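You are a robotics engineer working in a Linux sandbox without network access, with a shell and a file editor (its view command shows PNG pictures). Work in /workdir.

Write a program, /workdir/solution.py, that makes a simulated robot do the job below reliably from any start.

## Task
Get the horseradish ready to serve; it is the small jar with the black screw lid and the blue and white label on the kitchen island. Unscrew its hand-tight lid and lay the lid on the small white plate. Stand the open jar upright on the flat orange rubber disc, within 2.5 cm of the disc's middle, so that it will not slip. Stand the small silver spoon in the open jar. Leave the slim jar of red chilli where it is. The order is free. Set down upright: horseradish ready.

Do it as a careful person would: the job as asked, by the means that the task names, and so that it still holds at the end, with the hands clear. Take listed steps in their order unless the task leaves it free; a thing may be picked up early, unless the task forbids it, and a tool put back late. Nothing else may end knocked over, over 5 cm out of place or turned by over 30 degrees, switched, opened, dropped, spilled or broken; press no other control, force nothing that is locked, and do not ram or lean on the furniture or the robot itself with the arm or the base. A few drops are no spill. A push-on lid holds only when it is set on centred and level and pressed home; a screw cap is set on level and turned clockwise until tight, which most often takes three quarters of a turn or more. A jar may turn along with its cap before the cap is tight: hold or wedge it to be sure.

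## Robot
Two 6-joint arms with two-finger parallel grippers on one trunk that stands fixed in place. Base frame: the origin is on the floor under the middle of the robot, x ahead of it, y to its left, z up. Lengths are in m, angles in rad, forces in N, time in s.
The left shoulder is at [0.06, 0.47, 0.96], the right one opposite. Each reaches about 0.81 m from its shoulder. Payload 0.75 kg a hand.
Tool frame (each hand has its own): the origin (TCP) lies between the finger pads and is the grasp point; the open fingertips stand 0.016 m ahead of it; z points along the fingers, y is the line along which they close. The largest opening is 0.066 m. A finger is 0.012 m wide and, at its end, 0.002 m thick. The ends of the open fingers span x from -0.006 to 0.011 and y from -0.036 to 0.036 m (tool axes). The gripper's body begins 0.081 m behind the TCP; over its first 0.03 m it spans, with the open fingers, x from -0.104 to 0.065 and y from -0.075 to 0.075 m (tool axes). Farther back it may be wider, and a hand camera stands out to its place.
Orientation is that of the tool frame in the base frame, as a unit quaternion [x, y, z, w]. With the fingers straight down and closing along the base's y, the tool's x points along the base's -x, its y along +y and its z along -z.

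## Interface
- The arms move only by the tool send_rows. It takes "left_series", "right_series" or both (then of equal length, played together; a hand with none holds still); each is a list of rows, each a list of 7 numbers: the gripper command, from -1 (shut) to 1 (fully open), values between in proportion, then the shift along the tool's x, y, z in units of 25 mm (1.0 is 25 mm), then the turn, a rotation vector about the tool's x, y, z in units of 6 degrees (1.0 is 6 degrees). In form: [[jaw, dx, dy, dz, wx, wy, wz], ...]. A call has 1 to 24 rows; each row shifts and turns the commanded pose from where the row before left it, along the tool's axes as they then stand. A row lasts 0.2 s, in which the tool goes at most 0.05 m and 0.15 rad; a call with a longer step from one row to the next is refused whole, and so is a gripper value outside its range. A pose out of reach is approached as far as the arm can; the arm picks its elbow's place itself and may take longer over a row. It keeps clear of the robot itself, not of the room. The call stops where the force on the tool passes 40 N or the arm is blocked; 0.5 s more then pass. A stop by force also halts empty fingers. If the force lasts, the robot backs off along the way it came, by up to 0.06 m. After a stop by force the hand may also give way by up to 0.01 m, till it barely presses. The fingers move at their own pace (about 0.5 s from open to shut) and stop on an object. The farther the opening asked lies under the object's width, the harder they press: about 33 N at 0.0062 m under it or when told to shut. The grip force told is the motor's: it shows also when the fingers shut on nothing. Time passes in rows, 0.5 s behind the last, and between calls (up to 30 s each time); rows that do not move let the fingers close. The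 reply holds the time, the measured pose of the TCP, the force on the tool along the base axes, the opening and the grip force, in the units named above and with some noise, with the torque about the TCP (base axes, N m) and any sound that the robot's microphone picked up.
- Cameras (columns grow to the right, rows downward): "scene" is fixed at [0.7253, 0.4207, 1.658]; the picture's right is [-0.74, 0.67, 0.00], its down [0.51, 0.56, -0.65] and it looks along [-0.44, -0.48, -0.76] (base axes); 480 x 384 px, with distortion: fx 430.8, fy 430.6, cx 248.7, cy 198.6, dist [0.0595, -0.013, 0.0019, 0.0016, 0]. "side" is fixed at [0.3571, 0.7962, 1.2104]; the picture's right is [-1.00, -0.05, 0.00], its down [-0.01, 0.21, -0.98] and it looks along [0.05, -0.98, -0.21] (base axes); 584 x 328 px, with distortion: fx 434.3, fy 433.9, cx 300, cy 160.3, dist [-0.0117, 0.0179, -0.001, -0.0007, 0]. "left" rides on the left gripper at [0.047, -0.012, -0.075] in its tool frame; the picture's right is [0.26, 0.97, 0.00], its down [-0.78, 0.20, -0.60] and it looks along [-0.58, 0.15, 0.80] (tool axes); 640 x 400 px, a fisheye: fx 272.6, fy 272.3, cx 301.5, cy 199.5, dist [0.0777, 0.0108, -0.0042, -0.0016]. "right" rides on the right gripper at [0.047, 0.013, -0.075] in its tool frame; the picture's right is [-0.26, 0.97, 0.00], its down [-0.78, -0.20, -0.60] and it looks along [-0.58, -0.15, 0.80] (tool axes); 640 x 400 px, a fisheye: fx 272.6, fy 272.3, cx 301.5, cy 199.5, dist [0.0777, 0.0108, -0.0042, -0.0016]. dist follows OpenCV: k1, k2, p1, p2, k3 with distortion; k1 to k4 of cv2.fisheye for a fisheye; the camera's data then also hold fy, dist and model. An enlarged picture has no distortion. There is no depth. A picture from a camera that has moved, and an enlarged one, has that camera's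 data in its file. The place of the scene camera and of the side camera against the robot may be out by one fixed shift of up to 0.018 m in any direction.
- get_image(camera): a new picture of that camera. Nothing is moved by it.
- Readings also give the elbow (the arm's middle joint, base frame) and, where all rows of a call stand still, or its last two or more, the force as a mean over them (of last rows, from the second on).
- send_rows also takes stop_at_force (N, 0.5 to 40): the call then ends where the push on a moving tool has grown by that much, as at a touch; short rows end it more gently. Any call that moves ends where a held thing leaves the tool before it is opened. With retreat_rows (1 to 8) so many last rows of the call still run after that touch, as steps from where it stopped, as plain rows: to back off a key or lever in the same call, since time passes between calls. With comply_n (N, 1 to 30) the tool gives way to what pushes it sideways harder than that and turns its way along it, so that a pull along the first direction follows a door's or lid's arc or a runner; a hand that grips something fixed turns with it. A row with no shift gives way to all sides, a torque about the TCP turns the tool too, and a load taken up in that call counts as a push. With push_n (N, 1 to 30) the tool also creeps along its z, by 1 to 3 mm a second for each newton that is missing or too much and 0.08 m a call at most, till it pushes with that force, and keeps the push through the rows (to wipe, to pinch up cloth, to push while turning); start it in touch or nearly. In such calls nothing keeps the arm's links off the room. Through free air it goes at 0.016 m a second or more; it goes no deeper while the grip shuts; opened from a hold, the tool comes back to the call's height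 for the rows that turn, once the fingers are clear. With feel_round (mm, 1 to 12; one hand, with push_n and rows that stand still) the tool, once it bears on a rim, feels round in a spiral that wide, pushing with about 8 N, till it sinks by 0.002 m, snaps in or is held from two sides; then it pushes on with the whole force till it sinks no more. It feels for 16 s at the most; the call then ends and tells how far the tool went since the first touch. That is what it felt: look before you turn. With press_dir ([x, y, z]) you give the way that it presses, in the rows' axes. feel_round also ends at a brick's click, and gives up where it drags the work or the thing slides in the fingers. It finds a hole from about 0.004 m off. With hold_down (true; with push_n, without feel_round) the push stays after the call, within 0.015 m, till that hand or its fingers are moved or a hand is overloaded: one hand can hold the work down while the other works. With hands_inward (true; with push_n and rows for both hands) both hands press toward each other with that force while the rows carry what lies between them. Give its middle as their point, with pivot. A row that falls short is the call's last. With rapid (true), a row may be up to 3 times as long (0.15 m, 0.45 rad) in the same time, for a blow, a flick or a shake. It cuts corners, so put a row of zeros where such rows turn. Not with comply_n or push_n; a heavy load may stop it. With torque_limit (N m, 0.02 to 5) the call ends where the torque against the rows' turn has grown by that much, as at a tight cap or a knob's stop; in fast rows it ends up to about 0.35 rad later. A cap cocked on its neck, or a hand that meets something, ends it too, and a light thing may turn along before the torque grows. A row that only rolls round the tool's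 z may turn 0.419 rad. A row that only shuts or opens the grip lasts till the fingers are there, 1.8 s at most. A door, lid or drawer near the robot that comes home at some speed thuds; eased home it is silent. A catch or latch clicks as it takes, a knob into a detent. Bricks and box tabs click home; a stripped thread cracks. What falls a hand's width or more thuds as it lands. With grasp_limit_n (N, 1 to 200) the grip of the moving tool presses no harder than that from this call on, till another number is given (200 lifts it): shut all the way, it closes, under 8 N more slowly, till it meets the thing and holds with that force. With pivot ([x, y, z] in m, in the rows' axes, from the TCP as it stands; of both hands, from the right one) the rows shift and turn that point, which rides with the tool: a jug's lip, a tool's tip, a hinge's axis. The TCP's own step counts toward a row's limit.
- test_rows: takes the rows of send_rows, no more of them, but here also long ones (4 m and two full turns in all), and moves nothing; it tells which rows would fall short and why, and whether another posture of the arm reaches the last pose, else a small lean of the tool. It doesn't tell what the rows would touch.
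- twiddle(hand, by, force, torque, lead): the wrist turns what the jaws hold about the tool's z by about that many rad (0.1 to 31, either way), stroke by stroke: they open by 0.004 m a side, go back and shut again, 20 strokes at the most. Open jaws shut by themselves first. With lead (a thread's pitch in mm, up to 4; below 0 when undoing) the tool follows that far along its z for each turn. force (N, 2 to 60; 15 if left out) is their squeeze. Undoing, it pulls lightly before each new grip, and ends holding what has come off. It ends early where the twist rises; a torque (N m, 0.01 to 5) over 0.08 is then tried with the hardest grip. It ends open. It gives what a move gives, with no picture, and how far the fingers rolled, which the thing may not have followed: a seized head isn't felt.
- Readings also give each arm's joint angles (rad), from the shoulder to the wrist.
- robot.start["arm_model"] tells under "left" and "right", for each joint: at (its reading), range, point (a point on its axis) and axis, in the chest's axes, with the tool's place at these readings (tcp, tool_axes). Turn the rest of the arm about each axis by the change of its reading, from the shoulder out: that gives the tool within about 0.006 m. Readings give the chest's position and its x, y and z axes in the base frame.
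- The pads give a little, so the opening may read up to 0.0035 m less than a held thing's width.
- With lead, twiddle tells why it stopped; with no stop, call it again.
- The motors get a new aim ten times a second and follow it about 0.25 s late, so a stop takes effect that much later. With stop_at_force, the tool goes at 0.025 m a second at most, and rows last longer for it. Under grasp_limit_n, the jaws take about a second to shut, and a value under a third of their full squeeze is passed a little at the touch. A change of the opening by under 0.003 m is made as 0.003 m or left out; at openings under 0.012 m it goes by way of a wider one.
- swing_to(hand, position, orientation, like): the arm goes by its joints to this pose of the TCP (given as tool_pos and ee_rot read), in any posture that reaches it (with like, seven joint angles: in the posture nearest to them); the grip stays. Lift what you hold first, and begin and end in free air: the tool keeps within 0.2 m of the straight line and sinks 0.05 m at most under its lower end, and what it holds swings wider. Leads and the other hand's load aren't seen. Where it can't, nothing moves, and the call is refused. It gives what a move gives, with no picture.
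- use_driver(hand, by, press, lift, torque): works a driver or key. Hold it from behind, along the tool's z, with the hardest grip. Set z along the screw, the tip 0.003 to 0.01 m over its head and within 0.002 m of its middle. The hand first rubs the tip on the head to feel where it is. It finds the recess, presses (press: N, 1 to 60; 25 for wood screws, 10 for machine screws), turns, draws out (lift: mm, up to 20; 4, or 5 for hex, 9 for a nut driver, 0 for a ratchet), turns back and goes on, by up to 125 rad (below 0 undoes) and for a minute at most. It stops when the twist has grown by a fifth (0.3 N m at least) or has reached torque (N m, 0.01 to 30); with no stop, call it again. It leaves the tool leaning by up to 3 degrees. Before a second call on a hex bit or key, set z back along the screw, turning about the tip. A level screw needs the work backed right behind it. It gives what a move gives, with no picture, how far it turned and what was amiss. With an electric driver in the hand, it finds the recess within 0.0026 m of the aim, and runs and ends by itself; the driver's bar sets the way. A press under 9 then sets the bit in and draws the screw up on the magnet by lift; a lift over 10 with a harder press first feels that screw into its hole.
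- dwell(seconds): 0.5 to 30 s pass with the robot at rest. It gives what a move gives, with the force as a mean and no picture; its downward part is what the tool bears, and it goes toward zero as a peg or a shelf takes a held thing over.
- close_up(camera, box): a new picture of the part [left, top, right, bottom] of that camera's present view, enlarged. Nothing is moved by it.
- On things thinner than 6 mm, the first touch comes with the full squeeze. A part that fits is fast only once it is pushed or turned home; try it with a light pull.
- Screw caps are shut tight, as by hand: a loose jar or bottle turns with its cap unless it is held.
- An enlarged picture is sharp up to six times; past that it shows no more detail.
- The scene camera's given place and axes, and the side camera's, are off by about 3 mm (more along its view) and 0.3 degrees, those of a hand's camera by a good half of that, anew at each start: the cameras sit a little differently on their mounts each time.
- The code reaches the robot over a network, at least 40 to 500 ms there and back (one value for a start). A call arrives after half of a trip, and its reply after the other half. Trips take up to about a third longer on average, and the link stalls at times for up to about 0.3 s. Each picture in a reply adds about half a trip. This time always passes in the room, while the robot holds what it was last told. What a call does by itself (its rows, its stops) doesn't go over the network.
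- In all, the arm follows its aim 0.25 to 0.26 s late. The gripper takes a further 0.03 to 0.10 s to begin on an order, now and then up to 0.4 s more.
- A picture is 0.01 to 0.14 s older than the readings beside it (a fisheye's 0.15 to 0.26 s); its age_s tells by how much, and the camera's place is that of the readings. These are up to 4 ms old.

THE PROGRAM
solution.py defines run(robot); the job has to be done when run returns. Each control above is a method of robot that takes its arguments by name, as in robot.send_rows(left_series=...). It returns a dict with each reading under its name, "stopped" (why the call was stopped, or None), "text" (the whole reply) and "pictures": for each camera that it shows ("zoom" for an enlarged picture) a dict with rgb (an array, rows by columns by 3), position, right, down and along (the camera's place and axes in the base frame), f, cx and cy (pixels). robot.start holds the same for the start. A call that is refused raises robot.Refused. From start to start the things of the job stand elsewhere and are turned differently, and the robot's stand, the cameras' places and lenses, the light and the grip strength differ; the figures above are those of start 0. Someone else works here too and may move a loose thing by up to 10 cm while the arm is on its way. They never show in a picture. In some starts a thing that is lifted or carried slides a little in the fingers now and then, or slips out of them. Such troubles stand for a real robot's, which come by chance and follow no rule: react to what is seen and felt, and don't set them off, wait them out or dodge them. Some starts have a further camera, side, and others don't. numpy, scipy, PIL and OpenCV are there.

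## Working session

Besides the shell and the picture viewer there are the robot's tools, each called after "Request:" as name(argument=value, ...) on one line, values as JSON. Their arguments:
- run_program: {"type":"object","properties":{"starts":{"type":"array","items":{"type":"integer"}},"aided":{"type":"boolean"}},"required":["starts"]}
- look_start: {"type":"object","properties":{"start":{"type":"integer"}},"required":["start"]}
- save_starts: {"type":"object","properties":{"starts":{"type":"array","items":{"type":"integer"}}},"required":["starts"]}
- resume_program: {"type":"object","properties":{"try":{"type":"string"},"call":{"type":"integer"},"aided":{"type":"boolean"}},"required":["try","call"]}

Start 0 reads:
time_s: 0.0
left_tool_pos: [0.274, 0.0967, 1.1365]
left_ee_rot: [0.0, 1.0, 0.006, -0.004]
left_force: [0.0, 0.9, -0.7]
left_torque: [-0.04, -0.03, 0.01]
left_opening: 0.0661
left_gripper_force: 0.1
left_joint angles: [1.051, 0.335, 0.0, 0.85, 0.0, 1.97, 1.049]
left_elbow: [0.1371, 0.335, 1.2239]
right_tool_pos: [0.2664, -0.1151, 1.1374]
right_ee_rot: [0.0, 1.0, -0.005, -0.003]
right_force: [0.0, 0.2, 0.0]
right_torque: [-0.02, 0.02, 0.0]
right_opening: 0.0661
right_gripper_force: 0.1
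right_joint angles: [1.044, 0.243, 0.0, 0.986, 0.0, 1.923, 1.044]
right_elbow: [0.125, -0.358, 1.237]
chest position: [0.0002, 0.0001, 0.9598]
chest axes: [[1.0, 0.0, 0.0], [0.0, 1.0, 0.0], [0.0, 0.0, 1.0]]
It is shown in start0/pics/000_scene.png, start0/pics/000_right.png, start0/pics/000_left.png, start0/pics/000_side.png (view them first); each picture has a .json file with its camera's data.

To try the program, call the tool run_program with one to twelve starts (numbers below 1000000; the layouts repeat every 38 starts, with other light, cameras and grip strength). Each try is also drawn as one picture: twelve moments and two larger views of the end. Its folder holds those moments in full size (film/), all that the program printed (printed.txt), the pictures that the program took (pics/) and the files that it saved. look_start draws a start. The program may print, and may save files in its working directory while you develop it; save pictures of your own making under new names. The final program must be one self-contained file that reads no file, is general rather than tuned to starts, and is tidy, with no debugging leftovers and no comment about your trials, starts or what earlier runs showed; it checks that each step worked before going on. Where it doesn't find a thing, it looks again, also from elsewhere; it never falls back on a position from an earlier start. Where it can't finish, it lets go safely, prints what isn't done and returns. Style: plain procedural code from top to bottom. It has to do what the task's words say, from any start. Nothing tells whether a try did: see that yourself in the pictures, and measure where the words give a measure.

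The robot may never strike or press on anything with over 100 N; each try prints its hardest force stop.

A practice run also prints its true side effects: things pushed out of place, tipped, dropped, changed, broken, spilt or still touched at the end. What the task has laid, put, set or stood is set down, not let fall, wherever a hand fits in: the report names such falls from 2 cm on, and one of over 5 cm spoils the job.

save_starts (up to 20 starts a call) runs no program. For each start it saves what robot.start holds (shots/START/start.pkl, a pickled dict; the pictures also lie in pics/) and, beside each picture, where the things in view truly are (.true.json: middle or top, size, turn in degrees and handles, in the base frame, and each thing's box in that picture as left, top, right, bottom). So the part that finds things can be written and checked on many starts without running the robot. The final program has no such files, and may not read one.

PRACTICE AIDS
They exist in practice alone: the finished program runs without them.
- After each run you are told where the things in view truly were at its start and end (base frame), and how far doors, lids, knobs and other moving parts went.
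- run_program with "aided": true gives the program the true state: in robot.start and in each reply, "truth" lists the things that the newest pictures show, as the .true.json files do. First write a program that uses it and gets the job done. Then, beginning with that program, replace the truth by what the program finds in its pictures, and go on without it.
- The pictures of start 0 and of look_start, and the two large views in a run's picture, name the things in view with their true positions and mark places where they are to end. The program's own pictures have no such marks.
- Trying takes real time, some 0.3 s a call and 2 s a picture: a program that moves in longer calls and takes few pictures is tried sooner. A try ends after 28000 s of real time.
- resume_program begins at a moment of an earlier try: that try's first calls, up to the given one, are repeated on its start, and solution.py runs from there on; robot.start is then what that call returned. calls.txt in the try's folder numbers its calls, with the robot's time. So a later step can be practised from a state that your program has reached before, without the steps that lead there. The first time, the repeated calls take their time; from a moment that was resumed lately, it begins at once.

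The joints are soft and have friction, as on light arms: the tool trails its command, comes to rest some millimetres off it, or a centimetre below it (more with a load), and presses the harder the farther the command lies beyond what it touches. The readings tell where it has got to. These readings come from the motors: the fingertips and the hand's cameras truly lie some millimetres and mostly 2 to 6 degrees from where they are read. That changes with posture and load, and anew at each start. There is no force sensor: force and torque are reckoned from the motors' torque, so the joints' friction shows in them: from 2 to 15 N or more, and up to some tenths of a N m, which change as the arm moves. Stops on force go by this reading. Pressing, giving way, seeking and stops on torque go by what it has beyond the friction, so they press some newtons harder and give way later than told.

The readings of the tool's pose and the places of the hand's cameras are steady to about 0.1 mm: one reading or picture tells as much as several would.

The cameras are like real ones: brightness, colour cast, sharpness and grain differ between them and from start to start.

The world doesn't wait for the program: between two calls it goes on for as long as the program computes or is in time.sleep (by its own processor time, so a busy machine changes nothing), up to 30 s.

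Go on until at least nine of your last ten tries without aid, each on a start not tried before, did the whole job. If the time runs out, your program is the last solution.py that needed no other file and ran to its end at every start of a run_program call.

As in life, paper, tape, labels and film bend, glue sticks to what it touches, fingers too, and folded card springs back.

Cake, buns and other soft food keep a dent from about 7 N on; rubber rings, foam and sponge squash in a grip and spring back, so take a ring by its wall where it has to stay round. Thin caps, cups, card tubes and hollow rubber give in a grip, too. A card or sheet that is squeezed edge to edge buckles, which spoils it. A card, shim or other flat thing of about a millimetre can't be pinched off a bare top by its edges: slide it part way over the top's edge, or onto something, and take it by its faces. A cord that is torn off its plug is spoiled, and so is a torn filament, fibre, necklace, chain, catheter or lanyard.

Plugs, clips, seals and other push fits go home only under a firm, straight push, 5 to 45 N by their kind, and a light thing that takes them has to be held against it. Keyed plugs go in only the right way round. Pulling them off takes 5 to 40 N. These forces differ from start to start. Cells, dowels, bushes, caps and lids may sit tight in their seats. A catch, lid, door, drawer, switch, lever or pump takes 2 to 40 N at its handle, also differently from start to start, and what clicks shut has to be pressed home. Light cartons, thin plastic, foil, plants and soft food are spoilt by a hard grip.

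```bash
cd /workdir; ls -laR . | head -50; for f in start0/pics/*.json; do echo $f; cat $f; echo; done; nproc; free -g; python3 -c "import cv2, numpy, scipy; print(cv2.__version__, numpy.__version__, scipy.__version__)"
```

```text
.:
total 16
drwxr-xr-x  4 agent agent 4096 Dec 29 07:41 .
drwxr-xr-x 22 root  root  4096 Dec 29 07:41 ..
drwxr-xr-x  2 agent agent 4096 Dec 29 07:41 pics
drwxr-xr-x  3 agent agent 4096 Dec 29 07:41 start0

./pics:
total 8
drwxr-xr-x 2 agent agent 4096 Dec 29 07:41 .
drwxr-xr-x 4 agent agent 4096 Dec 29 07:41 ..

./start0:
total 12
drwxr-xr-x 3 agent agent 4096 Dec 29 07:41 .
drwxr-xr-x 4 agent agent 4096 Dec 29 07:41 ..
drwxr-xr-x 2 agent agent 4096 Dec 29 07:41 pics

./start0/pics:
total 1276
drwxr-xr-x 2 agent agent   4096 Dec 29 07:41 .
drwxr-xr-x 3 agent agent   4096 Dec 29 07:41 ..
-rw-r--r-- 1 agent agent    272 Jan  1  1970 000_left.json
-rw-r--r-- 1 agent agent 393627 Jan  1  1970 000_left.png
-rw-r--r-- 1 agent agent    273 Jan  1  1970 000_right.json
-rw-r--r-- 1 agent agent 364196 Jan  1  1970 000_right.png
-rw-r--r-- 1 agent agent    273 Jan  1  1970 000_scene.json
-rw-r--r-- 1 agent agent 251547 Jan  1  1970 000_scene.png
-rw-r--r-- 1 agent agent    278 Jan  1  1970 000_side.json
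-rw-r--r-- 1 agent agent 265542 Jan  1  1970 000_side.png
start0/pics/000_left.json
{"position": [0.2273, 0.0831, 1.2124], "right": [-0.2542, 0.967, 0.0131], "down": [0.7797, 0.197, 0.5944], "along": [0.5722, 0.1613, -0.8041], "f": 272.6, "cx": 301.5, "cy": 199.5, "fy": 272.3, "dist": [0.0777, 0.0108, -0.0042, -0.0016], "model": "fisheye", "age_s": 0.18}
start0/pics/000_right.json
{"position": [0.2194, -0.1019, 1.2134], "right": [0.2564, 0.9665, -0.0106], "down": [0.7785, -0.2, 0.5948], "along": [0.5728, -0.1608, -0.8037], "f": 272.6, "cx": 301.5, "cy": 199.5, "fy": 272.3, "dist": [0.0777, 0.0108, -0.0042, -0.0016], "model": "fisheye", "age_s": 0.2}
start0/pics/000_scene.json
{"position": [0.7253, 0.4207, 1.658], "right": [-0.7391, 0.6736, 0.0], "down": [0.512, 0.5618, -0.6497], "along": [-0.4377, -0.4802, -0.7602], "f": 430.8, "cx": 248.7, "cy": 198.6, "fy": 430.6, "dist": [0.0595, -0.013, 0.0019, 0.0016, 0], "model": "radial", "age_s": 0.025}
start0/pics/000_side.json
{"position": [0.3571, 0.7962, 1.2104], "right": [-0.9985, -0.0544, 0.0], "down": [-0.0116, 0.2123, -0.9771], "along": [0.0532, -0.9757, -0.2126], "f": 434.3, "cx": 300.0, "cy": 160.3, "fy": 433.9, "dist": [-0.0117, 0.0179, -0.001, -0.0007, 0], "model": "radial", "age_s": 0.028}
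2
               total        used        free      shared  buff/cache   available
Mem:               3           0           3           0           0           3
Swap:              0           0           0
4.12.0 2.3.5 1.16.1
```

View /workdir/start0/pics/000_scene.png

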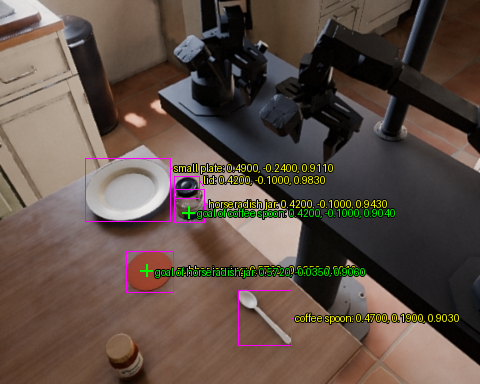

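View /workdir/start0/pics/000_right.png

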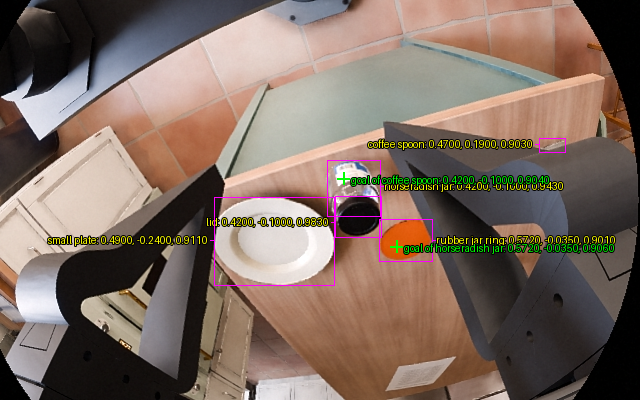

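View /workdir/start0/pics/000_left.png

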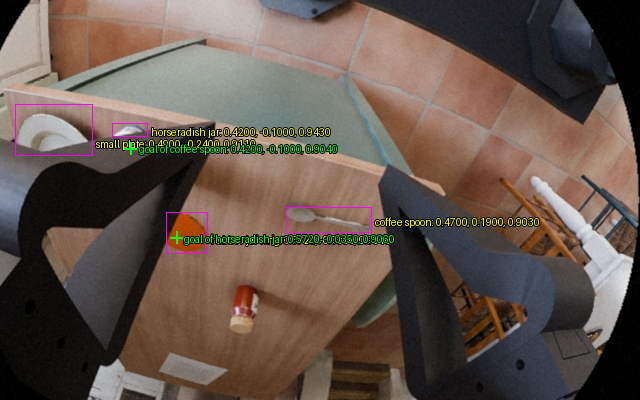

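View /workdir/start0/pics/000_side.png

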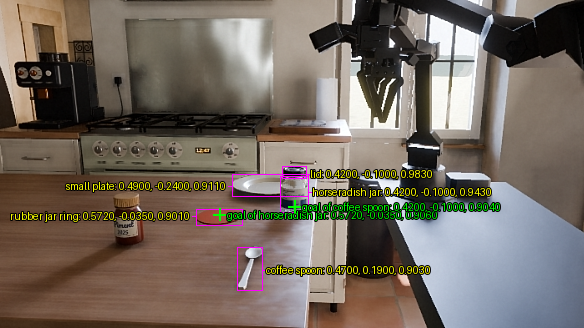

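Request:
save_starts(starts=[0,1,2,3,4,5,6,7,8,9,10,11,12,13,14,15,16,17,18,19])

```text
shots/0: start.pkl, pics/000_scene.true.json, pics/000_right.true.json, pics/000_left.true.json, pics/000_side.true.json
shots/1: start.pkl, pics/000_scene.true.json, pics/000_right.true.json, pics/000_left.true.json, pics/000_side.true.json
shots/2: start.pkl, pics/000_scene.true.json, pics/000_right.true.json, pics/000_left.true.json, pics/000_side.true.json
shots/3: start.pkl, pics/000_scene.true.json, pics/000_right.true.json, pics/000_left.true.json, pics/000_side.true.json
shots/4: start.pkl, pics/000_scene.true.json, pics/000_right.true.json, pics/000_left.true.json, pics/000_side.true.json
shots/5: start.pkl, pics/000_scene.true.json, pics/000_right.true.json, pics/000_left.true.json, pics/000_side.true.json
shots/6: start.pkl, pics/000_scene.true.json, pics/000_right.true.json, pics/000_left.true.json, pics/000_side.true.json
shots/7: start.pkl, pics/000_scene.true.json, pics/000_right.true.json, pics/000_left.true.json, pics/000_side.true.json
shots/8: start.pkl, pics/000_scene.true.json, pics/000_right.true.json, pics/000_left.true.json, pics/000_side.true.json
shots/9: start.pkl, pics/000_scene.true.json, pics/000_right.true.json, pics/000_left.true.json, pics/000_side.true.json
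shots/10: start.pkl, pics/000_scene.true.json, pics/000_right.true.json, pics/000_left.true.json, pics/000_side.true.json
shots/11: start.pkl, pics/000_scene.true.json, pics/000_right.true.json, pics/000_left.true.json, pics/000_side.true.json
shots/12: start.pkl, pics/000_scene.true.json, pics/000_right.true.json, pics/000_left.true.json, pics/000_side.true.json
shots/13: start.pkl, pics/000_scene.true.json, pics/000_right.true.json, pics/000_left.true.json, pics/000_side.true.json
shots/14: start.pkl, pics/000_scene.true.json, pics/000_right.true.json, pics/000_left.true.json, pics/000_side.true.json
shots/15: start.pkl, pics/000_scene.true.json, pics/000_right.true.json, pics/000_left.true.json, pics/000_side.true.json
shots/16: start.pkl, pics/000_scene.true.json, pics/000_right.true.json, pics/000_left.true.json, pics/000_side.true.json
shots/17: start.pkl, pics/000_scene.true.json, pics/000_right.true.json, pics/000_left.true.json, pics/000_side.true.json
shots/18: start.pkl, pics/000_scene.true.json, pics/000_right.true.json, pics/000_left.true.json, pics/000_side.true.json
shots/19: start.pkl, pics/000_scene.true.json, pics/000_right.true.json, pics/000_left.true.json, pics/000_side.true.json
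```

```bash
cd /workdir; ls -R shots/0; cat shots/0/pics/000_scene.true.json; echo; python3 -c "
import pickle,pprint
d=pickle.load(open('shots/0/start.pkl','rb'))
for k,v in d.items():
    if k=='pictures':
        for c,p in v.items(): print(c,{a:(b if a!='rgb' else b.shape) for a,b in p.items()})
    else: print(k, ':', end=' '); pprint.pprint(v,width=200)
"
```

```text
shots/0:
pics
start.pkl

shots/0/pics:
000_left.json
000_left.png
000_left.true.json
000_right.json
000_right.png
000_right.true.json
000_scene.json
000_scene.png
000_scene.true.json
000_side.json
000_side.png
000_side.true.json
{"time_s": 0.0, "things": [{"name": "horseradish jar", "centre": [0.42, -0.1, 0.943], "size": [0.06, 0.06, 0.086], "yaw": -180.0, "tilt": 0, "foot_top_z": [0.9, 0.986], "box": [174, 189, 204, 222]}, {"name": "rubber jar ring", "centre": [0.572, -0.035, 0.901], "size": [0.092, 0.092, 0.003], "yaw": -29.0, "tilt": 0, "foot_top_z": [0.9, 0.903], "box": [126, 251, 173, 292]}, {"name": "coffee spoon", "centre": [0.47, 0.19, 0.903], "size": [0.135, 0.028, 0.006], "yaw": -90.0, "tilt": 0, "foot_top_z": [0.9, 0.906], "box": [238, 290, 291, 345]}, {"name": "mustard jar", "top": [0.42, -0.1, 0.904], "size": [0.04, 0.04], "yaw": -180.0}, {"name": "lid", "centre": [0.42, -0.1, 0.983], "size": [0.051, 0.051, 0.013], "yaw": 180.0, "tilt": 0, "foot_top_z": [0.976, 0.989], "box": [174, 176, 199, 198]}, {"name": "small plate", "centre": [0.49, -0.24, 0.911], "size": [0.19, 0.19, 0.022], "yaw": -180.0, "tilt": 0, "foot_top_z": [0.9, 0.922], "box": [85, 158, 170, 221]}]}
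stopped : None
text : ('time_s: 0.0\n'
 'left_tool_pos: [0.274, 0.0967, 1.1365]\n'
 'left_ee_rot: [0.0, 1.0, 0.006, -0.004]\n'
 'left_force: [0.0, 0.9, -0.7]\n'
 'left_torque: [-0.04, -0.03, 0.01]\n'
 'left_opening: 0.0661\n'
 'left_gripper_force: 0.1\n'
 'left_joint angles: [1.051, 0.335, 0.0, 0.85, 0.0, 1.97, 1.049]\n'
 'left_elbow: [0.1371, 0.335, 1.2239]\n'
 'right_tool_pos: [0.2664, -0.1151, 1.1374]\n'
 'right_ee_rot: [0.0, 1.0, -0.005, -0.003]\n'
 'right_force: [0.0, 0.2, 0.0]\n'
 'right_torque: [-0.02, 0.02, 0.0]\n'
 'right_opening: 0.0661\n'
 'right_gripper_force: 0.1\n'
 'right_joint angles: [1.044, 0.243, 0.0, 0.986, 0.0, 1.923, 1.044]\n'
 'right_elbow: [0.125, -0.358, 1.237]\n'
 'chest position: [0.0002, 0.0001, 0.9598]\n'
 'chest axes: [[1.0, 0.0, 0.0], [0.0, 1.0, 0.0], [0.0, 0.0, 1.0]]')
time_s : 0.0
left_tool_pos : [0.274, 0.0967, 1.1365]
left_ee_rot : [0.0, 1.0, 0.006, -0.004]
left_force : [0.0, 0.9, -0.7]
left_torque : [-0.04, -0.03, 0.01]
left_opening : 0.0661
left_gripper_force : 0.1
left_joint angles : [1.051, 0.335, 0.0, 0.85, 0.0, 1.97, 1.049]
left_elbow : [0.1371, 0.335, 1.2239]
right_tool_pos : [0.2664, -0.1151, 1.1374]
right_ee_rot : [0.0, 1.0, -0.005, -0.003]
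right_force : [0.0, 0.2, 0.0]
right_torque : [-0.02, 0.02, 0.0]
right_opening : 0.0661
right_gripper_force : 0.1
right_joint angles : [1.044, 0.243, 0.0, 0.986, 0.0, 1.923, 1.044]
right_elbow : [0.125, -0.358, 1.237]
chest position : [0.0002, 0.0001, 0.9598]
chest axes : [[1.0, 0.0, 0.0], [0.0, 1.0, 0.0], [0.0, 0.0, 1.0]]
scene {'position': array([0.7253, 0.4207, 1.658 ]), 'right': array([-0.7391,  0.6736,  0.    ]), 'down': array([ 0.512 ,  0.5618, -0.6497]), 'along': array([-0.4377, -0.4802, -0.7602]), 'f': 430.8, 'cx': 248.7, 'cy': 198.6, 'fy': 430.6, 'dist': array([ 0.0595, -0.013 ,  0.0019,  0.0016,  0.    ]), 'model': 'radial', 'age_s': 0.025, 'rgb': (384, 480, 3)}
right {'position': array([ 0.2194, -0.1019,  1.2134]), 'right': array([ 0.2564,  0.9665, -0.0106]), 'down': array([ 0.7785, -0.2   ,  0.5948]), 'along': array([ 0.5728, -0.1608, -0.8037]), 'f': 272.6, 'cx': 301.5, 'cy': 199.5, 'fy': 272.3, 'dist': array([ 0.0777,  0.0108, -0.0042, -0.0016]), 'model': 'fisheye', 'age_s': 0.2, 'rgb': (400, 640, 3)}
left {'position': array([0.2273, 0.0831, 1.2124]), 'right': array([-0.2542,  0.967 ,  0.0131]), 'down': array([0.7797, 0.197 , 0.5944]), 'along': array([ 0.5722,  0.1613, -0.8041]), 'f': 272.6, 'cx': 301.5, 'cy': 199.5, 'fy': 272.3, 'dist': array([ 0.0777,  0.0108, -0.0042, -0.0016]), 'model': 'fisheye', 'age_s': 0.18, 'rgb': (400, 640, 3)}
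side {'position': array([0.3571, 0.7962, 1.2104]), 'right': array([-0.9985, -0.0544,  0.    ]), 'down': array([-0.0116,  0.2123, -0.9771]), 'along': array([ 0.0532, -0.9757, -0.2126]), 'f': 434.3, 'cx': 300.0, 'cy': 160.3, 'fy': 433.9, 'dist': array([-0.0117,  0.0179, -0.001 , -0.0007,  0.    ]), 'model': 'radial', 'age_s': 0.028, 'rgb': (328, 584, 3)}
arm_model : {'left': {'at': [1.05034, 0.3358, 0.0, 0.85015, 0.00017, 1.97013, 1.04912],
          'axis': [[0.0, 0.0, -1.0], [0.8676, 0.4973, 0.0], [0.0, 0.0, 0.0], [0.8676, 0.4973, 0.0], [-0.461, 0.8041, -0.3754], [0.8676, 0.4973, -0.0002], [0.0074, -0.0125, 0.9999]],
          'point': [[0.06, 0.47, -0.048], [0.06, 0.47, 0.0], [0.06, 0.47, 0.0], [0.1371, 0.3354, 0.2636], [0.2293, 0.1746, 0.3387], [0.2754, 0.0942, 0.3762], [0.2746, 0.0955, 0.2715]],
          'range': [[-3.05433, 3.05433], [-1.81514, 1.22173], [0.0, 0.0], [0.03491, 3.10669], [-3.05433, 3.05433], [-1.8326, 2.19911], [-3.05433, 3.05433]],
          'slides': [False, False, False, False, False, False, False],
          'tcp': [0.274, 0.0967, 0.1765],
          'tool_axes': [[-1.0, 0.0005, 0.0066], [0.0006, 0.9999, 0.0125], [-0.0066, 0.0125, -0.9999]]},
 'right': {'at': [1.04406, 0.24295, 0.0, 0.98681, 0.00087, 1.923, 1.04318],
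           'axis': [[0.0, 0.0, 1.0], [-0.8645, 0.5027, 0.0], [0.0, 0.0, 0.0], [-0.8645, 0.5027, 0.0], [0.4737, 0.8147, 0.3345], [-0.8646, 0.5024, 0.0008], [-0.0062, -0.0092, -0.9999]],
           'point': [[0.06, -0.47, -0.0481], [0.06, -0.47, 0.0], [0.06, -0.47, 0.0], [0.1253, -0.3577, 0.2769], [0.2201, -0.1947, 0.3438], [0.2674, -0.1133, 0.3772], [0.2668, -0.1142, 0.2725]],
           'range': [[-3.05433, 3.05433], [-1.81514, 1.22173], [0.0, 0.0], [0.03491, 3.10669], [-3.05433, 3.05433], [-1.8326, 2.19911], [-3.05433, 3.05433]],
           'slides': [False, False, False, False, False, False, False],
           'tcp': [0.2663, -0.1151, 0.1775],
           'tool_axes': [[-1.0, -0.0003, 0.0054], [-0.0004, 1.0, -0.0092], [-0.0054, -0.0092, -0.9999]]}}
```

Request:
save_starts(starts=[20,21,22,23,24,25,26,27,28,29,30,31,32,33,34,35,36,37,38,39])

```text
shots/20: start.pkl, pics/000_scene.true.json, pics/000_right.true.json, pics/000_left.true.json, pics/000_side.true.json
shots/21: start.pkl, pics/000_scene.true.json, pics/000_right.true.json, pics/000_left.true.json, pics/000_side.true.json
shots/22: start.pkl, pics/000_scene.true.json, pics/000_right.true.json, pics/000_left.true.json, pics/000_side.true.json
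shots/23: start.pkl, pics/000_scene.true.json, pics/000_right.true.json, pics/000_left.true.json, pics/000_side.true.json
shots/24: start.pkl, pics/000_scene.true.json, pics/000_right.true.json, pics/000_left.true.json, pics/000_side.true.json
shots/25: start.pkl, pics/000_scene.true.json, pics/000_right.true.json, pics/000_left.true.json, pics/000_side.true.json
shots/26: start.pkl, pics/000_scene.true.json, pics/000_right.true.json, pics/000_left.true.json, pics/000_side.true.json
shots/27: start.pkl, pics/000_scene.true.json, pics/000_right.true.json, pics/000_left.true.json, pics/000_side.true.json
shots/28: start.pkl, pics/000_scene.true.json, pics/000_right.true.json, pics/000_left.true.json, pics/000_side.true.json
shots/29: start.pkl, pics/000_scene.true.json, pics/000_right.true.json, pics/000_left.true.json, pics/000_side.true.json
shots/30: start.pkl, pics/000_scene.true.json, pics/000_right.true.json, pics/000_left.true.json, pics/000_side.true.json
shots/31: start.pkl, pics/000_scene.true.json, pics/000_right.true.json, pics/000_left.true.json, pics/000_side.true.json
shots/32: start.pkl, pics/000_scene.true.json, pics/000_right.true.json, pics/000_left.true.json, pics/000_side.true.json
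shots/33: start.pkl, pics/000_scene.true.json, pics/000_right.true.json, pics/000_left.true.json, pics/000_side.true.json
shots/34: start.pkl, pics/000_scene.true.json, pics/000_right.true.json, pics/000_left.true.json, pics/000_side.true.json
shots/35: start.pkl, pics/000_scene.true.json, pics/000_right.true.json, pics/000_left.true.json, pics/000_side.true.json
shots/36: start.pkl, pics/000_scene.true.json, pics/000_right.true.json, pics/000_left.true.json, pics/000_side.true.json
shots/37: start.pkl, pics/000_scene.true.json, pics/000_right.true.json, pics/000_left.true.json, pics/000_side.true.json
shots/38: start.pkl, pics/000_scene.true.json, pics/000_right.true.json, pics/000_left.true.json, pics/000_side.true.json
shots/39: start.pkl, pics/000_scene.true.json, pics/000_right.true.json, pics/000_left.true.json, pics/000_side.true.json
```

```bash
cd /workdir; mkdir -p dev; cat > dev/lay.py <<'E'
import pickle,json,glob,numpy as np
np.set_printoptions(precision=3,suppress=True,linewidth=200)
for s in range(40):
    d=pickle.load(open(f'shots/{s}/start.pkl','rb'))
    T={}
    for f in glob.glob(f'shots/{s}/pics/*.true.json'):
        for t in json.load(open(f))['things']: T[t['name']]=t
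    o=f'{s:2d} '
    for n in ['horseradish jar','rubber jar ring','coffee spoon','small plate']:
        t=T.get(n)
        o+=f"{n[:5]} {t['centre']} y{t['yaw']:5.0f} " if t else n+' none '
    print(o, 'side' in d, d['scene']['position'], [k for k in T if k not in ['horseradish jar','rubber jar ring','coffee spoon','small plate','lid','mustard jar']])
print()
for s in range(40):
    d=pickle.load(open(f'shots/{s}/start.pkl','rb'))
    T={}
    for f in glob.glob(f'shots/{s}/pics/*.true.json'):
        for t in json.load(open(f))['things']: T[t['name']]=t
    print(s,[ (T[n]['size']) for n in T if n in ['horseradish jar','rubber jar ring','coffee spoon','small plate','lid']], T['horseradish jar']['foot_top_z'], d['left_tool_pos'], d['chest position'], d['scene']['rgb'].shape, d['left']['rgb'].shape, d['left']['f'])
E
python3 dev/lay.py
```

```text
Traceback (most recent call last):
  File "/workdir/dev/lay.py", line 12, in <module>
    print(o, 'side' in d, d['scene']['position'], [k for k in T if k not in ['horseradish jar','rubber jar ring','coffee spoon','small plate','lid','mustard jar']])
                          ~^^^^^^^^^
KeyError: 'scene'
```

```bash
cd /workdir; sed -i "s/'side' in d, d\['scene'\]/'side' in d['pictures'], d['pictures']['scene']/; s/d\['scene'\]/d['pictures']['scene']/g; s/d\['left'\]/d['pictures']['left']/g" dev/lay.py; python3 dev/lay.py
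```

```text
 0 horse [0.42, -0.1, 0.943] y -180 rubbe [0.572, -0.035, 0.901] y  -29 coffe [0.47, 0.19, 0.903] y  -90 small [0.49, -0.24, 0.911] y -180  True [0.725 0.421 1.658] []
 1 horse [0.47, -0.15, 0.943] y -180 rubbe [0.577, -0.054, 0.901] y  -75 coffe [0.52, 0.14, 0.903] y  -90 small [0.54, -0.29, 0.911] y -180  True [0.727 0.543 1.715] []
 2 horse [0.42, -0.1, 0.943] y -180 rubbe [0.534, -0.039, 0.901] y -111 coffe [0.47, 0.19, 0.903] y  -90 small [0.49, -0.24, 0.911] y -180  True [ 0.594 -0.377  1.662] []
 3 horse [0.42, -0.1, 0.943] y  180 rubbe [0.563, -0.052, 0.901] y  132 coffe [0.47, 0.19, 0.903] y  -90 small [0.49, -0.24, 0.911] y  180  True [0.807 0.318 1.634] []
 4 horse [0.42, -0.1, 0.943] y -180 rubbe [0.599, 0.091, 0.901] y -132 coffe [0.47, 0.19, 0.903] y  -90 small [0.49, -0.24, 0.911] y -180  True [0.329 0.569 1.655] []
 5 horse [0.42, 0.0, 0.943] y -180 rubbe [0.574, 0.114, 0.901] y -117 coffe [0.47, 0.29, 0.903] y  -90 small [0.49, -0.14, 0.911] y -180  True [0.293 1.019 1.705] ['herb jar']
 6 horse [0.47, -0.1, 0.943] y  180 rubbe [0.484, 0.046, 0.901] y    6 coffe [0.52, 0.19, 0.903] y  -90 small plate none  True [-0.039 -1.088  1.945] []
 7 horse [0.42, -0.1, 0.943] y -180 rubbe [0.432, 0.005, 0.901] y  -25 coffe [0.47, 0.19, 0.903] y  -90 small [0.49, -0.24, 0.911] y -180  True [0.86  0.195 1.606] []
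 8 horse [0.42, -0.1, 0.943] y -180 rubbe [0.599, 0.127, 0.901] y   88 coffe [0.47, 0.19, 0.903] y  -90 small [0.49, -0.24, 0.911] y -180  True [0.713 0.579 1.555] []
 9 horse [0.52, -0.1, 0.943] y  180 rubbe [0.63, 0.008, 0.901] y  163 coffe [0.57, 0.19, 0.903] y  -90 small plate none  True [ 1.114 -0.155  1.783] []
10 horse [0.47, -0.15, 0.943] y  180 rubbe [0.579, -0.081, 0.901] y   35 coffe [0.52, 0.14, 0.903] y  -90 small [0.54, -0.29, 0.911] y  180  True [0.707 0.338 1.673] []
11 horse [0.42, -0.1, 0.943] y -180 rubbe [0.615, -0.012, 0.901] y  -62 coffe [0.47, 0.19, 0.903] y  -90 small [0.49, -0.24, 0.911] y -180  True [0.408 0.531 1.692] []
12 horse [0.42, -0.1, 0.943] y -180 rubbe [0.439, 0.031, 0.901] y    3 coffe [0.47, 0.19, 0.903] y  -90 small [0.49, -0.24, 0.911] y -180  True [0.831 0.462 1.467] []
13 horse [0.42, -0.1, 0.943] y  180 rubbe [0.517, -0.042, 0.901] y -174 coffe [0.47, 0.19, 0.903] y  -90 small [0.49, -0.24, 0.911] y  180  True [0.792 0.363 1.598] []
14 horse [0.47, -0.15, 0.943] y  180 rubbe [0.619, -0.071, 0.901] y  -35 coffe [0.52, 0.14, 0.903] y  -90 small [0.54, -0.29, 0.911] y  180  True [1.063 0.116 1.477] []
15 horse [0.42, -0.1, 0.943] y -180 rubbe [0.613, -0.011, 0.901] y  -14 coffe [0.47, 0.19, 0.903] y  -90 small [0.49, -0.24, 0.911] y -180  True [0.773 0.293 1.702] []
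16 horse [0.47, -0.15, 0.943] y -180 rubbe [0.568, -0.011, 0.901] y  163 coffe [0.52, 0.14, 0.903] y  -90 small [0.54, -0.29, 0.911] y -180  True [1.01  0.181 1.489] []
17 horse [0.42, 0.0, 0.943] y  180 rubbe [0.567, 0.072, 0.901] y -121 coffe [0.47, 0.29, 0.903] y  -90 small [0.49, -0.14, 0.911] y  180  True [0.252 0.685 1.618] ['herb jar']
18 horse [0.42, -0.1, 0.943] y -180 rubbe [0.572, 0.112, 0.901] y -106 coffe [0.47, 0.19, 0.903] y  -90 small [0.49, -0.24, 0.911] y -180  True [ 0.685 -0.505  1.489] []
19 horse [0.42, -0.1, 0.943] y  180 rubbe [0.455, 0.031, 0.901] y  -43 coffe [0.47, 0.19, 0.903] y  -90 small [0.49, -0.24, 0.911] y  180  True [0.774 0.228 1.665] []
20 horse [0.42, -0.1, 0.943] y  180 rubbe [0.578, 0.022, 0.901] y   78 coffe [0.47, 0.19, 0.903] y  -90 small [0.49, -0.24, 0.911] y  180  True [0.785 0.435 1.612] []
21 horse [0.42, -0.05, 0.943] y -180 rubbe [0.52, 0.079, 0.901] y  -20 coffe [0.47, 0.24, 0.903] y  -90 small [0.49, -0.19, 0.911] y -180  True [0.97  0.211 1.511] ['herb jar']
22 horse [0.42, -0.1, 0.943] y  180 rubbe [0.527, 0.053, 0.901] y  -17 coffe [0.47, 0.19, 0.903] y  -90 small [0.49, -0.24, 0.911] y  180  True [0.66  0.617 1.473] []
23 horse [0.42, -0.05, 0.943] y -180 rubbe [0.425, 0.081, 0.901] y  -13 coffe [0.47, 0.24, 0.903] y  -90 small [0.49, -0.19, 0.911] y -180  True [ 0.691 -0.398  1.488] ['herb jar']
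24 horse [0.47, -0.1, 0.943] y  180 rubbe [0.493, 0.059, 0.901] y    4 coffe [0.52, 0.19, 0.903] y  -90 small [0.54, -0.24, 0.911] y  180  True [0.814 0.405 1.587] []
25 horse [0.42, -0.1, 0.943] y -180 rubbe [0.554, -0.056, 0.901] y   37 coffe [0.47, 0.19, 0.903] y  -90 small [0.49, -0.24, 0.911] y -180  True [0.919 0.691 1.806] []
26 horse [0.47, -0.15, 0.943] y  180 rubbe [0.615, 0.016, 0.901] y   47 coffe [0.52, 0.14, 0.903] y  -90 small [0.54, -0.29, 0.911] y  180  True [0.779 0.271 1.697] []
27 horse [0.47, -0.1, 0.943] y  180 rubbe [0.616, -0.048, 0.901] y  -67 coffe [0.52, 0.19, 0.903] y  -90 small plate none  True [ 1.    -0.721  1.646] []
28 horse [0.47, -0.05, 0.943] y -180 rubbe [0.614, 0.028, 0.901] y  -76 coffe [0.52, 0.24, 0.903] y  -90 small [0.54, -0.19, 0.911] y -180  True [0.845 0.575 1.499] []
29 horse [0.47, -0.15, 0.943] y -180 rubbe [0.591, -0.029, 0.901] y -105 coffe [0.52, 0.14, 0.903] y  -90 small [0.54, -0.29, 0.911] y -180  True [0.527 0.59  1.514] []
30 horse [0.42, -0.1, 0.943] y  180 rubbe [0.479, 0.01, 0.901] y  174 coffe [0.47, 0.19, 0.903] y  -90 small [0.49, -0.24, 0.911] y  180  True [0.866 0.453 1.96 ] []
31 horse [0.42, -0.05, 0.943] y  180 rubbe [0.47, 0.075, 0.901] y   21 coffe [0.47, 0.24, 0.903] y  -90 small [0.49, -0.19, 0.911] y  180  True [ 0.928 -0.596  1.691] []
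32 horse [0.42, -0.05, 0.943] y -180 rubbe [0.566, 0.144, 0.901] y -130 coffe [0.47, 0.24, 0.903] y  -90 small [0.49, -0.19, 0.911] y -180  True [0.051 0.961 1.691] []
33 horse [0.42, -0.1, 0.943] y -180 rubbe [0.59, 0.051, 0.901] y   21 coffe [0.47, 0.19, 0.903] y  -90 small [0.49, -0.24, 0.911] y -180  True [0.834 0.311 1.663] []
34 horse [0.42, -0.05, 0.943] y -180 rubbe [0.557, 0.145, 0.901] y  -83 coffe [0.47, 0.24, 0.903] y  -90 small [0.49, -0.19, 0.911] y -180  True [ 0.776 -0.683  1.757] ['herb jar']
35 horse [0.42, -0.1, 0.943] y  180 rubbe [0.584, 0.046, 0.901] y -176 coffe [0.47, 0.19, 0.903] y  -90 small [0.49, -0.24, 0.911] y  180  True [0.746 0.477 1.607] []
36 horse [0.52, -0.1, 0.943] y  180 rubbe [0.639, 0.046, 0.901] y  107 coffe [0.57, 0.19, 0.903] y  -90 small plate none  True [ 0.579 -0.769  1.837] []
37 horse [0.42, -0.1, 0.943] y  180 rubbe [0.582, 0.134, 0.901] y   33 coffe [0.47, 0.19, 0.903] y  -90 small [0.49, -0.24, 0.911] y  180  True [0.811 0.524 1.549] []
38 horse [0.42, -0.1, 0.943] y  180 rubbe [0.572, -0.035, 0.901] y  -29 coffe [0.47, 0.19, 0.903] y  -90 small [0.49, -0.24, 0.911] y  180  True [0.861 0.46  1.522] []
39 horse [0.47, -0.15, 0.943] y  180 rubbe [0.577, -0.054, 0.901] y  -75 coffe [0.52, 0.14, 0.903] y  -90 small [0.54, -0.29, 0.911] y  180  True [0.76  0.36  1.629] []

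0 [[0.06, 0.06, 0.086], [0.092, 0.092, 0.003], [0.135, 0.028, 0.006], [0.051, 0.051, 0.013], [0.19, 0.19, 0.022]] [0.9, 0.986] [0.274, 0.0967, 1.1365] [0.0002, 0.0001, 0.9598] (384, 480, 3) (400, 640, 3) 272.6
1 [[0.06, 0.06, 0.086], [0.092, 0.092, 0.003], [0.135, 0.028, 0.006], [0.051, 0.051, 0.013], [0.19, 0.19, 0.022]] [0.9, 0.986] [0.3966, 0.4695, 1.1327] [0.0001, -0.0001, 0.96] (384, 480, 3) (400, 640, 3) 272.6
2 [[0.06, 0.06, 0.086], [0.092, 0.092, 0.003], [0.135, 0.028, 0.006], [0.051, 0.051, 0.013], [0.19, 0.19, 0.022]] [0.9, 0.986] [0.2821, 0.0693, 1.1369] [0.0001, 0.0001, 0.96] (384, 480, 3) (400, 640, 3) 272.6
3 [[0.06, 0.06, 0.086], [0.092, 0.092, 0.003], [0.135, 0.028, 0.006], [0.051, 0.051, 0.013], [0.19, 0.19, 0.022]] [0.9, 0.986] [0.2709, 0.1037, 1.1367] [0.0, 0.0002, 0.96] (384, 480, 3) (400, 640, 3) 272.6
4 [[0.06, 0.06, 0.086], [0.092, 0.092, 0.003], [0.135, 0.028, 0.006], [0.051, 0.051, 0.013], [0.19, 0.19, 0.022]] [0.9, 0.986] [0.2732, 0.0997, 1.1373] [0.0001, -0.0, 0.9601] (384, 480, 3) (400, 640, 3) 272.6
5 [[0.06, 0.06, 0.086], [0.092, 0.092, 0.003], [0.135, 0.028, 0.006], [0.051, 0.051, 0.013], [0.19, 0.19, 0.022]] [0.9, 0.986] [0.3105, 0.171, 1.1371] [0.0001, -0.0, 0.9601] (384, 480, 3) (400, 640, 3) 272.6
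6 [[0.06, 0.06, 0.086], [0.092, 0.092, 0.003], [0.135, 0.028, 0.006], [0.051, 0.051, 0.013]] [0.9, 0.986] [0.2628, 0.1224, 1.1377] [-0.0001, 0.0, 0.96] (384, 480, 3) (400, 640, 3) 272.6
7 [[0.06, 0.06, 0.086], [0.092, 0.092, 0.003], [0.135, 0.028, 0.006], [0.051, 0.051, 0.013], [0.19, 0.19, 0.022]] [0.9, 0.986] [0.264, 0.1213, 1.1372] [-0.0, -0.0001, 0.96] (384, 480, 3) (400, 640, 3) 272.6
8 [[0.06, 0.06, 0.086], [0.092, 0.092, 0.003], [0.135, 0.028, 0.006], [0.051, 0.051, 0.013], [0.19, 0.19, 0.022]] [0.9, 0.986] [0.265, 0.1186, 1.1374] [0.0, -0.0, 0.9599] (384, 480, 3) (400, 640, 3) 272.6
9 [[0.06, 0.06, 0.086], [0.092, 0.092, 0.003], [0.135, 0.028, 0.006], [0.051, 0.051, 0.013]] [0.9, 0.986] [0.279, 0.0786, 1.1374] [0.0001, -0.0, 0.96] (384, 480, 3) (400, 640, 3) 272.6
10 [[0.06, 0.06, 0.086], [0.092, 0.092, 0.003], [0.135, 0.028, 0.006], [0.051, 0.051, 0.013], [0.19, 0.19, 0.022]] [0.9, 0.986] [0.2803, 0.0747, 1.1366] [-0.0001, 0.0001, 0.9602] (384, 480, 3) (400, 640, 3) 272.6
11 [[0.06, 0.06, 0.086], [0.092, 0.092, 0.003], [0.135, 0.028, 0.006], [0.051, 0.051, 0.013], [0.19, 0.19, 0.022]] [0.9, 0.986] [0.2773, 0.0869, 1.1358] [-0.0001, -0.0001, 0.96] (384, 480, 3) (400, 640, 3) 272.6
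12 [[0.06, 0.06, 0.086], [0.092, 0.092, 0.003], [0.135, 0.028, 0.006], [0.051, 0.051, 0.013], [0.19, 0.19, 0.022]] [0.9, 0.986] [0.2753, 0.0911, 1.1369] [-0.0001, 0.0, 0.96] (384, 480, 3) (400, 640, 3) 272.6
13 [[0.06, 0.06, 0.086], [0.092, 0.092, 0.003], [0.135, 0.028, 0.006], [0.051, 0.051, 0.013], [0.19, 0.19, 0.022]] [0.9, 0.986] [0.2721, 0.1003, 1.1372] [-0.0001, -0.0, 0.9599] (384, 480, 3) (400, 640, 3) 272.6
14 [[0.06, 0.06, 0.086], [0.092, 0.092, 0.003], [0.135, 0.028, 0.006], [0.051, 0.051, 0.013], [0.19, 0.19, 0.022]] [0.9, 0.986] [0.2849, 0.0556, 1.1358] [0.0001, -0.0001, 0.96] (384, 480, 3) (400, 640, 3) 272.6
15 [[0.06, 0.06, 0.086], [0.092, 0.092, 0.003], [0.135, 0.028, 0.006], [0.051, 0.051, 0.013], [0.19, 0.19, 0.022]] [0.9, 0.986] [0.2762, 0.0888, 1.1376] [0.0001, 0.0001, 0.9601] (384, 480, 3) (400, 640, 3) 272.6
16 [[0.06, 0.06, 0.086], [0.092, 0.092, 0.003], [0.135, 0.028, 0.006], [0.051, 0.051, 0.013], [0.19, 0.19, 0.022]] [0.9, 0.986] [0.2806, 0.0765, 1.1367] [-0.0001, -0.0001, 0.9602] (384, 480, 3) (400, 640, 3) 272.6
17 [[0.06, 0.06, 0.086], [0.092, 0.092, 0.003], [0.135, 0.028, 0.006], [0.051, 0.051, 0.013], [0.19, 0.19, 0.022]] [0.9, 0.986] [0.3085, 0.1749, 1.1378] [-0.0001, -0.0001, 0.96] (384, 480, 3) (400, 640, 3) 272.6
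18 [[0.06, 0.06, 0.086], [0.092, 0.092, 0.003], [0.135, 0.028, 0.006], [0.051, 0.051, 0.013], [0.19, 0.19, 0.022]] [0.9, 0.986] [0.2593, 0.1311, 1.1662] [-0.0, -0.0001, 0.9601] (384, 480, 3) (400, 640, 3) 272.6
19 [[0.06, 0.06, 0.086], [0.092, 0.092, 0.003], [0.135, 0.028, 0.006], [0.051, 0.051, 0.013], [0.19, 0.19, 0.022]] [0.9, 0.986] [0.2723, 0.101, 1.1372] [-0.0, -0.0002, 0.96] (384, 480, 3) (400, 640, 3) 272.6
20 [[0.06, 0.06, 0.086], [0.092, 0.092, 0.003], [0.135, 0.028, 0.006], [0.051, 0.051, 0.013], [0.19, 0.19, 0.022]] [0.9, 0.986] [0.2621, 0.125, 1.1374] [0.0002, 0.0, 0.96] (384, 480, 3) (400, 640, 3) 272.6
21 [[0.06, 0.06, 0.086], [0.092, 0.092, 0.003], [0.135, 0.028, 0.006], [0.051, 0.051, 0.013], [0.19, 0.19, 0.022]] [0.9, 0.986] [0.2994, 0.19, 1.1374] [0.0, 0.0001, 0.96] (384, 480, 3) (400, 640, 3) 272.6
22 [[0.06, 0.06, 0.086], [0.092, 0.092, 0.003], [0.135, 0.028, 0.006], [0.051, 0.051, 0.013], [0.19, 0.19, 0.022]] [0.9, 0.986] [0.2636, 0.1204, 1.1378] [-0.0, 0.0, 0.9598] (384, 480, 3) (400, 640, 3) 272.6
23 [[0.06, 0.06, 0.086], [0.092, 0.092, 0.003], [0.135, 0.028, 0.006], [0.051, 0.051, 0.013], [0.19, 0.19, 0.022]] [0.9, 0.986] [0.2975, 0.1932, 1.138] [0.0002, 0.0, 0.96] (384, 480, 3) (400, 640, 3) 272.6
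24 [[0.06, 0.06, 0.086], [0.092, 0.092, 0.003], [0.135, 0.028, 0.006], [0.051, 0.051, 0.013], [0.19, 0.19, 0.022]] [0.9, 0.986] [0.275, 0.0944, 1.1375] [-0.0001, 0.0001, 0.9601] (384, 480, 3) (400, 640, 3) 272.6
25 [[0.06, 0.06, 0.086], [0.092, 0.092, 0.003], [0.135, 0.028, 0.006], [0.051, 0.051, 0.013], [0.19, 0.19, 0.022]] [0.9, 0.986] [0.2722, 0.1011, 1.137] [0.0001, 0.0001, 0.96] (384, 480, 3) (400, 640, 3) 272.6
26 [[0.06, 0.06, 0.086], [0.092, 0.092, 0.003], [0.135, 0.028, 0.006], [0.051, 0.051, 0.013], [0.19, 0.19, 0.022]] [0.9, 0.986] [0.2779, 0.0857, 1.1373] [0.0002, 0.0, 0.96] (384, 480, 3) (400, 640, 3) 272.6
27 [[0.06, 0.06, 0.086], [0.092, 0.092, 0.003], [0.135, 0.028, 0.006], [0.051, 0.051, 0.013]] [0.9, 0.986] [0.2741, 0.0965, 1.137] [0.0, -0.0001, 0.9601] (384, 480, 3) (400, 640, 3) 272.6
28 [[0.06, 0.06, 0.086], [0.092, 0.092, 0.003], [0.135, 0.028, 0.006], [0.051, 0.051, 0.013], [0.19, 0.19, 0.022]] [0.9, 0.986] [0.265, 0.1192, 1.1376] [0.0, -0.0001, 0.9599] (384, 480, 3) (400, 640, 3) 272.6
29 [[0.06, 0.06, 0.086], [0.092, 0.092, 0.003], [0.135, 0.028, 0.006], [0.051, 0.051, 0.013], [0.19, 0.19, 0.022]] [0.9, 0.986] [0.2817, 0.0718, 1.1366] [-0.0001, 0.0002, 0.9602] (384, 480, 3) (400, 640, 3) 272.6
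30 [[0.06, 0.06, 0.086], [0.092, 0.092, 0.003], [0.135, 0.028, 0.006], [0.051, 0.051, 0.013], [0.19, 0.19, 0.022]] [0.9, 0.986] [0.2707, 0.1046, 1.1373] [0.0001, -0.0001, 0.9601] (384, 480, 3) (400, 640, 3) 272.6
31 [[0.06, 0.06, 0.086], [0.092, 0.092, 0.003], [0.135, 0.028, 0.006], [0.051, 0.051, 0.013], [0.19, 0.19, 0.022]] [0.9, 0.986] [0.2564, 0.1363, 1.1374] [-0.0001, 0.0, 0.9599] (384, 480, 3) (400, 640, 3) 272.6
32 [[0.06, 0.06, 0.086], [0.092, 0.092, 0.003], [0.135, 0.028, 0.006], [0.051, 0.051, 0.013], [0.19, 0.19, 0.022]] [0.9, 0.986] [0.2626, 0.1236, 1.1377] [0.0001, 0.0001, 0.9601] (384, 480, 3) (400, 640, 3) 272.6
33 [[0.06, 0.06, 0.086], [0.092, 0.092, 0.003], [0.135, 0.028, 0.006], [0.051, 0.051, 0.013], [0.19, 0.19, 0.022]] [0.9, 0.986] [0.2599, 0.1299, 1.1584] [-0.0, -0.0, 0.96] (384, 480, 3) (400, 640, 3) 272.6
34 [[0.06, 0.06, 0.086], [0.092, 0.092, 0.003], [0.135, 0.028, 0.006], [0.051, 0.051, 0.013], [0.19, 0.19, 0.022]] [0.9, 0.986] [0.2967, 0.1936, 1.1379] [-0.0003, -0.0001, 0.96] (384, 480, 3) (400, 640, 3) 272.6
35 [[0.06, 0.06, 0.086], [0.092, 0.092, 0.003], [0.135, 0.028, 0.006], [0.051, 0.051, 0.013], [0.19, 0.19, 0.022]] [0.9, 0.986] [0.2789, 0.0821, 1.1364] [-0.0, -0.0001, 0.96] (384, 480, 3) (400, 640, 3) 272.6
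36 [[0.06, 0.06, 0.086], [0.092, 0.092, 0.003], [0.135, 0.028, 0.006], [0.051, 0.051, 0.013]] [0.9, 0.986] [0.2623, 0.124, 1.1373] [0.0001, 0.0, 0.96] (384, 480, 3) (400, 640, 3) 272.6
37 [[0.06, 0.06, 0.086], [0.092, 0.092, 0.003], [0.135, 0.028, 0.006], [0.051, 0.051, 0.013], [0.19, 0.19, 0.022]] [0.9, 0.986] [0.2737, 0.097, 1.1372] [-0.0001, -0.0, 0.96] (384, 480, 3) (400, 640, 3) 272.6
38 [[0.06, 0.06, 0.086], [0.092, 0.092, 0.003], [0.135, 0.028, 0.006], [0.051, 0.051, 0.013], [0.19, 0.19, 0.022]] [0.9, 0.986] [0.2756, 0.0922, 1.1364] [-0.0001, -0.0002, 0.9597] (384, 480, 3) (400, 640, 3) 272.6
39 [[0.06, 0.06, 0.086], [0.092, 0.092, 0.003], [0.135, 0.028, 0.006], [0.051, 0.051, 0.013], [0.19, 0.19, 0.022]] [0.9, 0.986] [0.2755, 0.0922, 1.1361] [0.0, -0.0001, 0.96] (384, 480, 3) (400, 640, 3) 272.6
```

```bash
cd /workdir; cat > dev/mont.py <<'E'
import sys,cv2,numpy as np
def mont(ims,cols,w,labels=None):
    out=[]
    h=int(round(w*ims[0].shape[0]/ims[0].shape[1]))
    for i,im in enumerate(ims):
        s=min(w/im.shape[1],h/im.shape[0])
        r=cv2.resize(im,None,fx=s,fy=s,interpolation=cv2.INTER_AREA if s<1 else cv2.INTER_CUBIC)
        c=np.zeros((h,w,3),np.uint8); c[:r.shape[0],:r.shape[1]]=r[:h,:w]
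        if labels: cv2.putText(c,str(labels[i]),(3,14),0,0.5,(0,255,255),1)
        out.append(c)
    while len(out)%cols: out.append(np.zeros_like(out[0]))
    return np.vstack([np.hstack(out[i:i+cols]) for i in range(0,len(out),cols)])
if __name__=='__main__':
    o,cols,w=sys.argv[1],int(sys.argv[2]),int(sys.argv[3]); fs=sys.argv[4:]
    cv2.imwrite(o,mont([cv2.imread(f) for f in fs],cols,w,['/'.join(f.replace('/pics','').split('/')[-2:])[:-4] for f in fs]))
E
python3 dev/mont.py dev/m1.png 5 384 $(for s in $(seq 0 19); do echo shots/$s/pics/000_scene.png; done)
python3 dev/mont.py dev/m2.png 5 384 $(for s in $(seq 20 39); do echo shots/$s/pics/000_scene.png; done)
```

```text
(no output)
```

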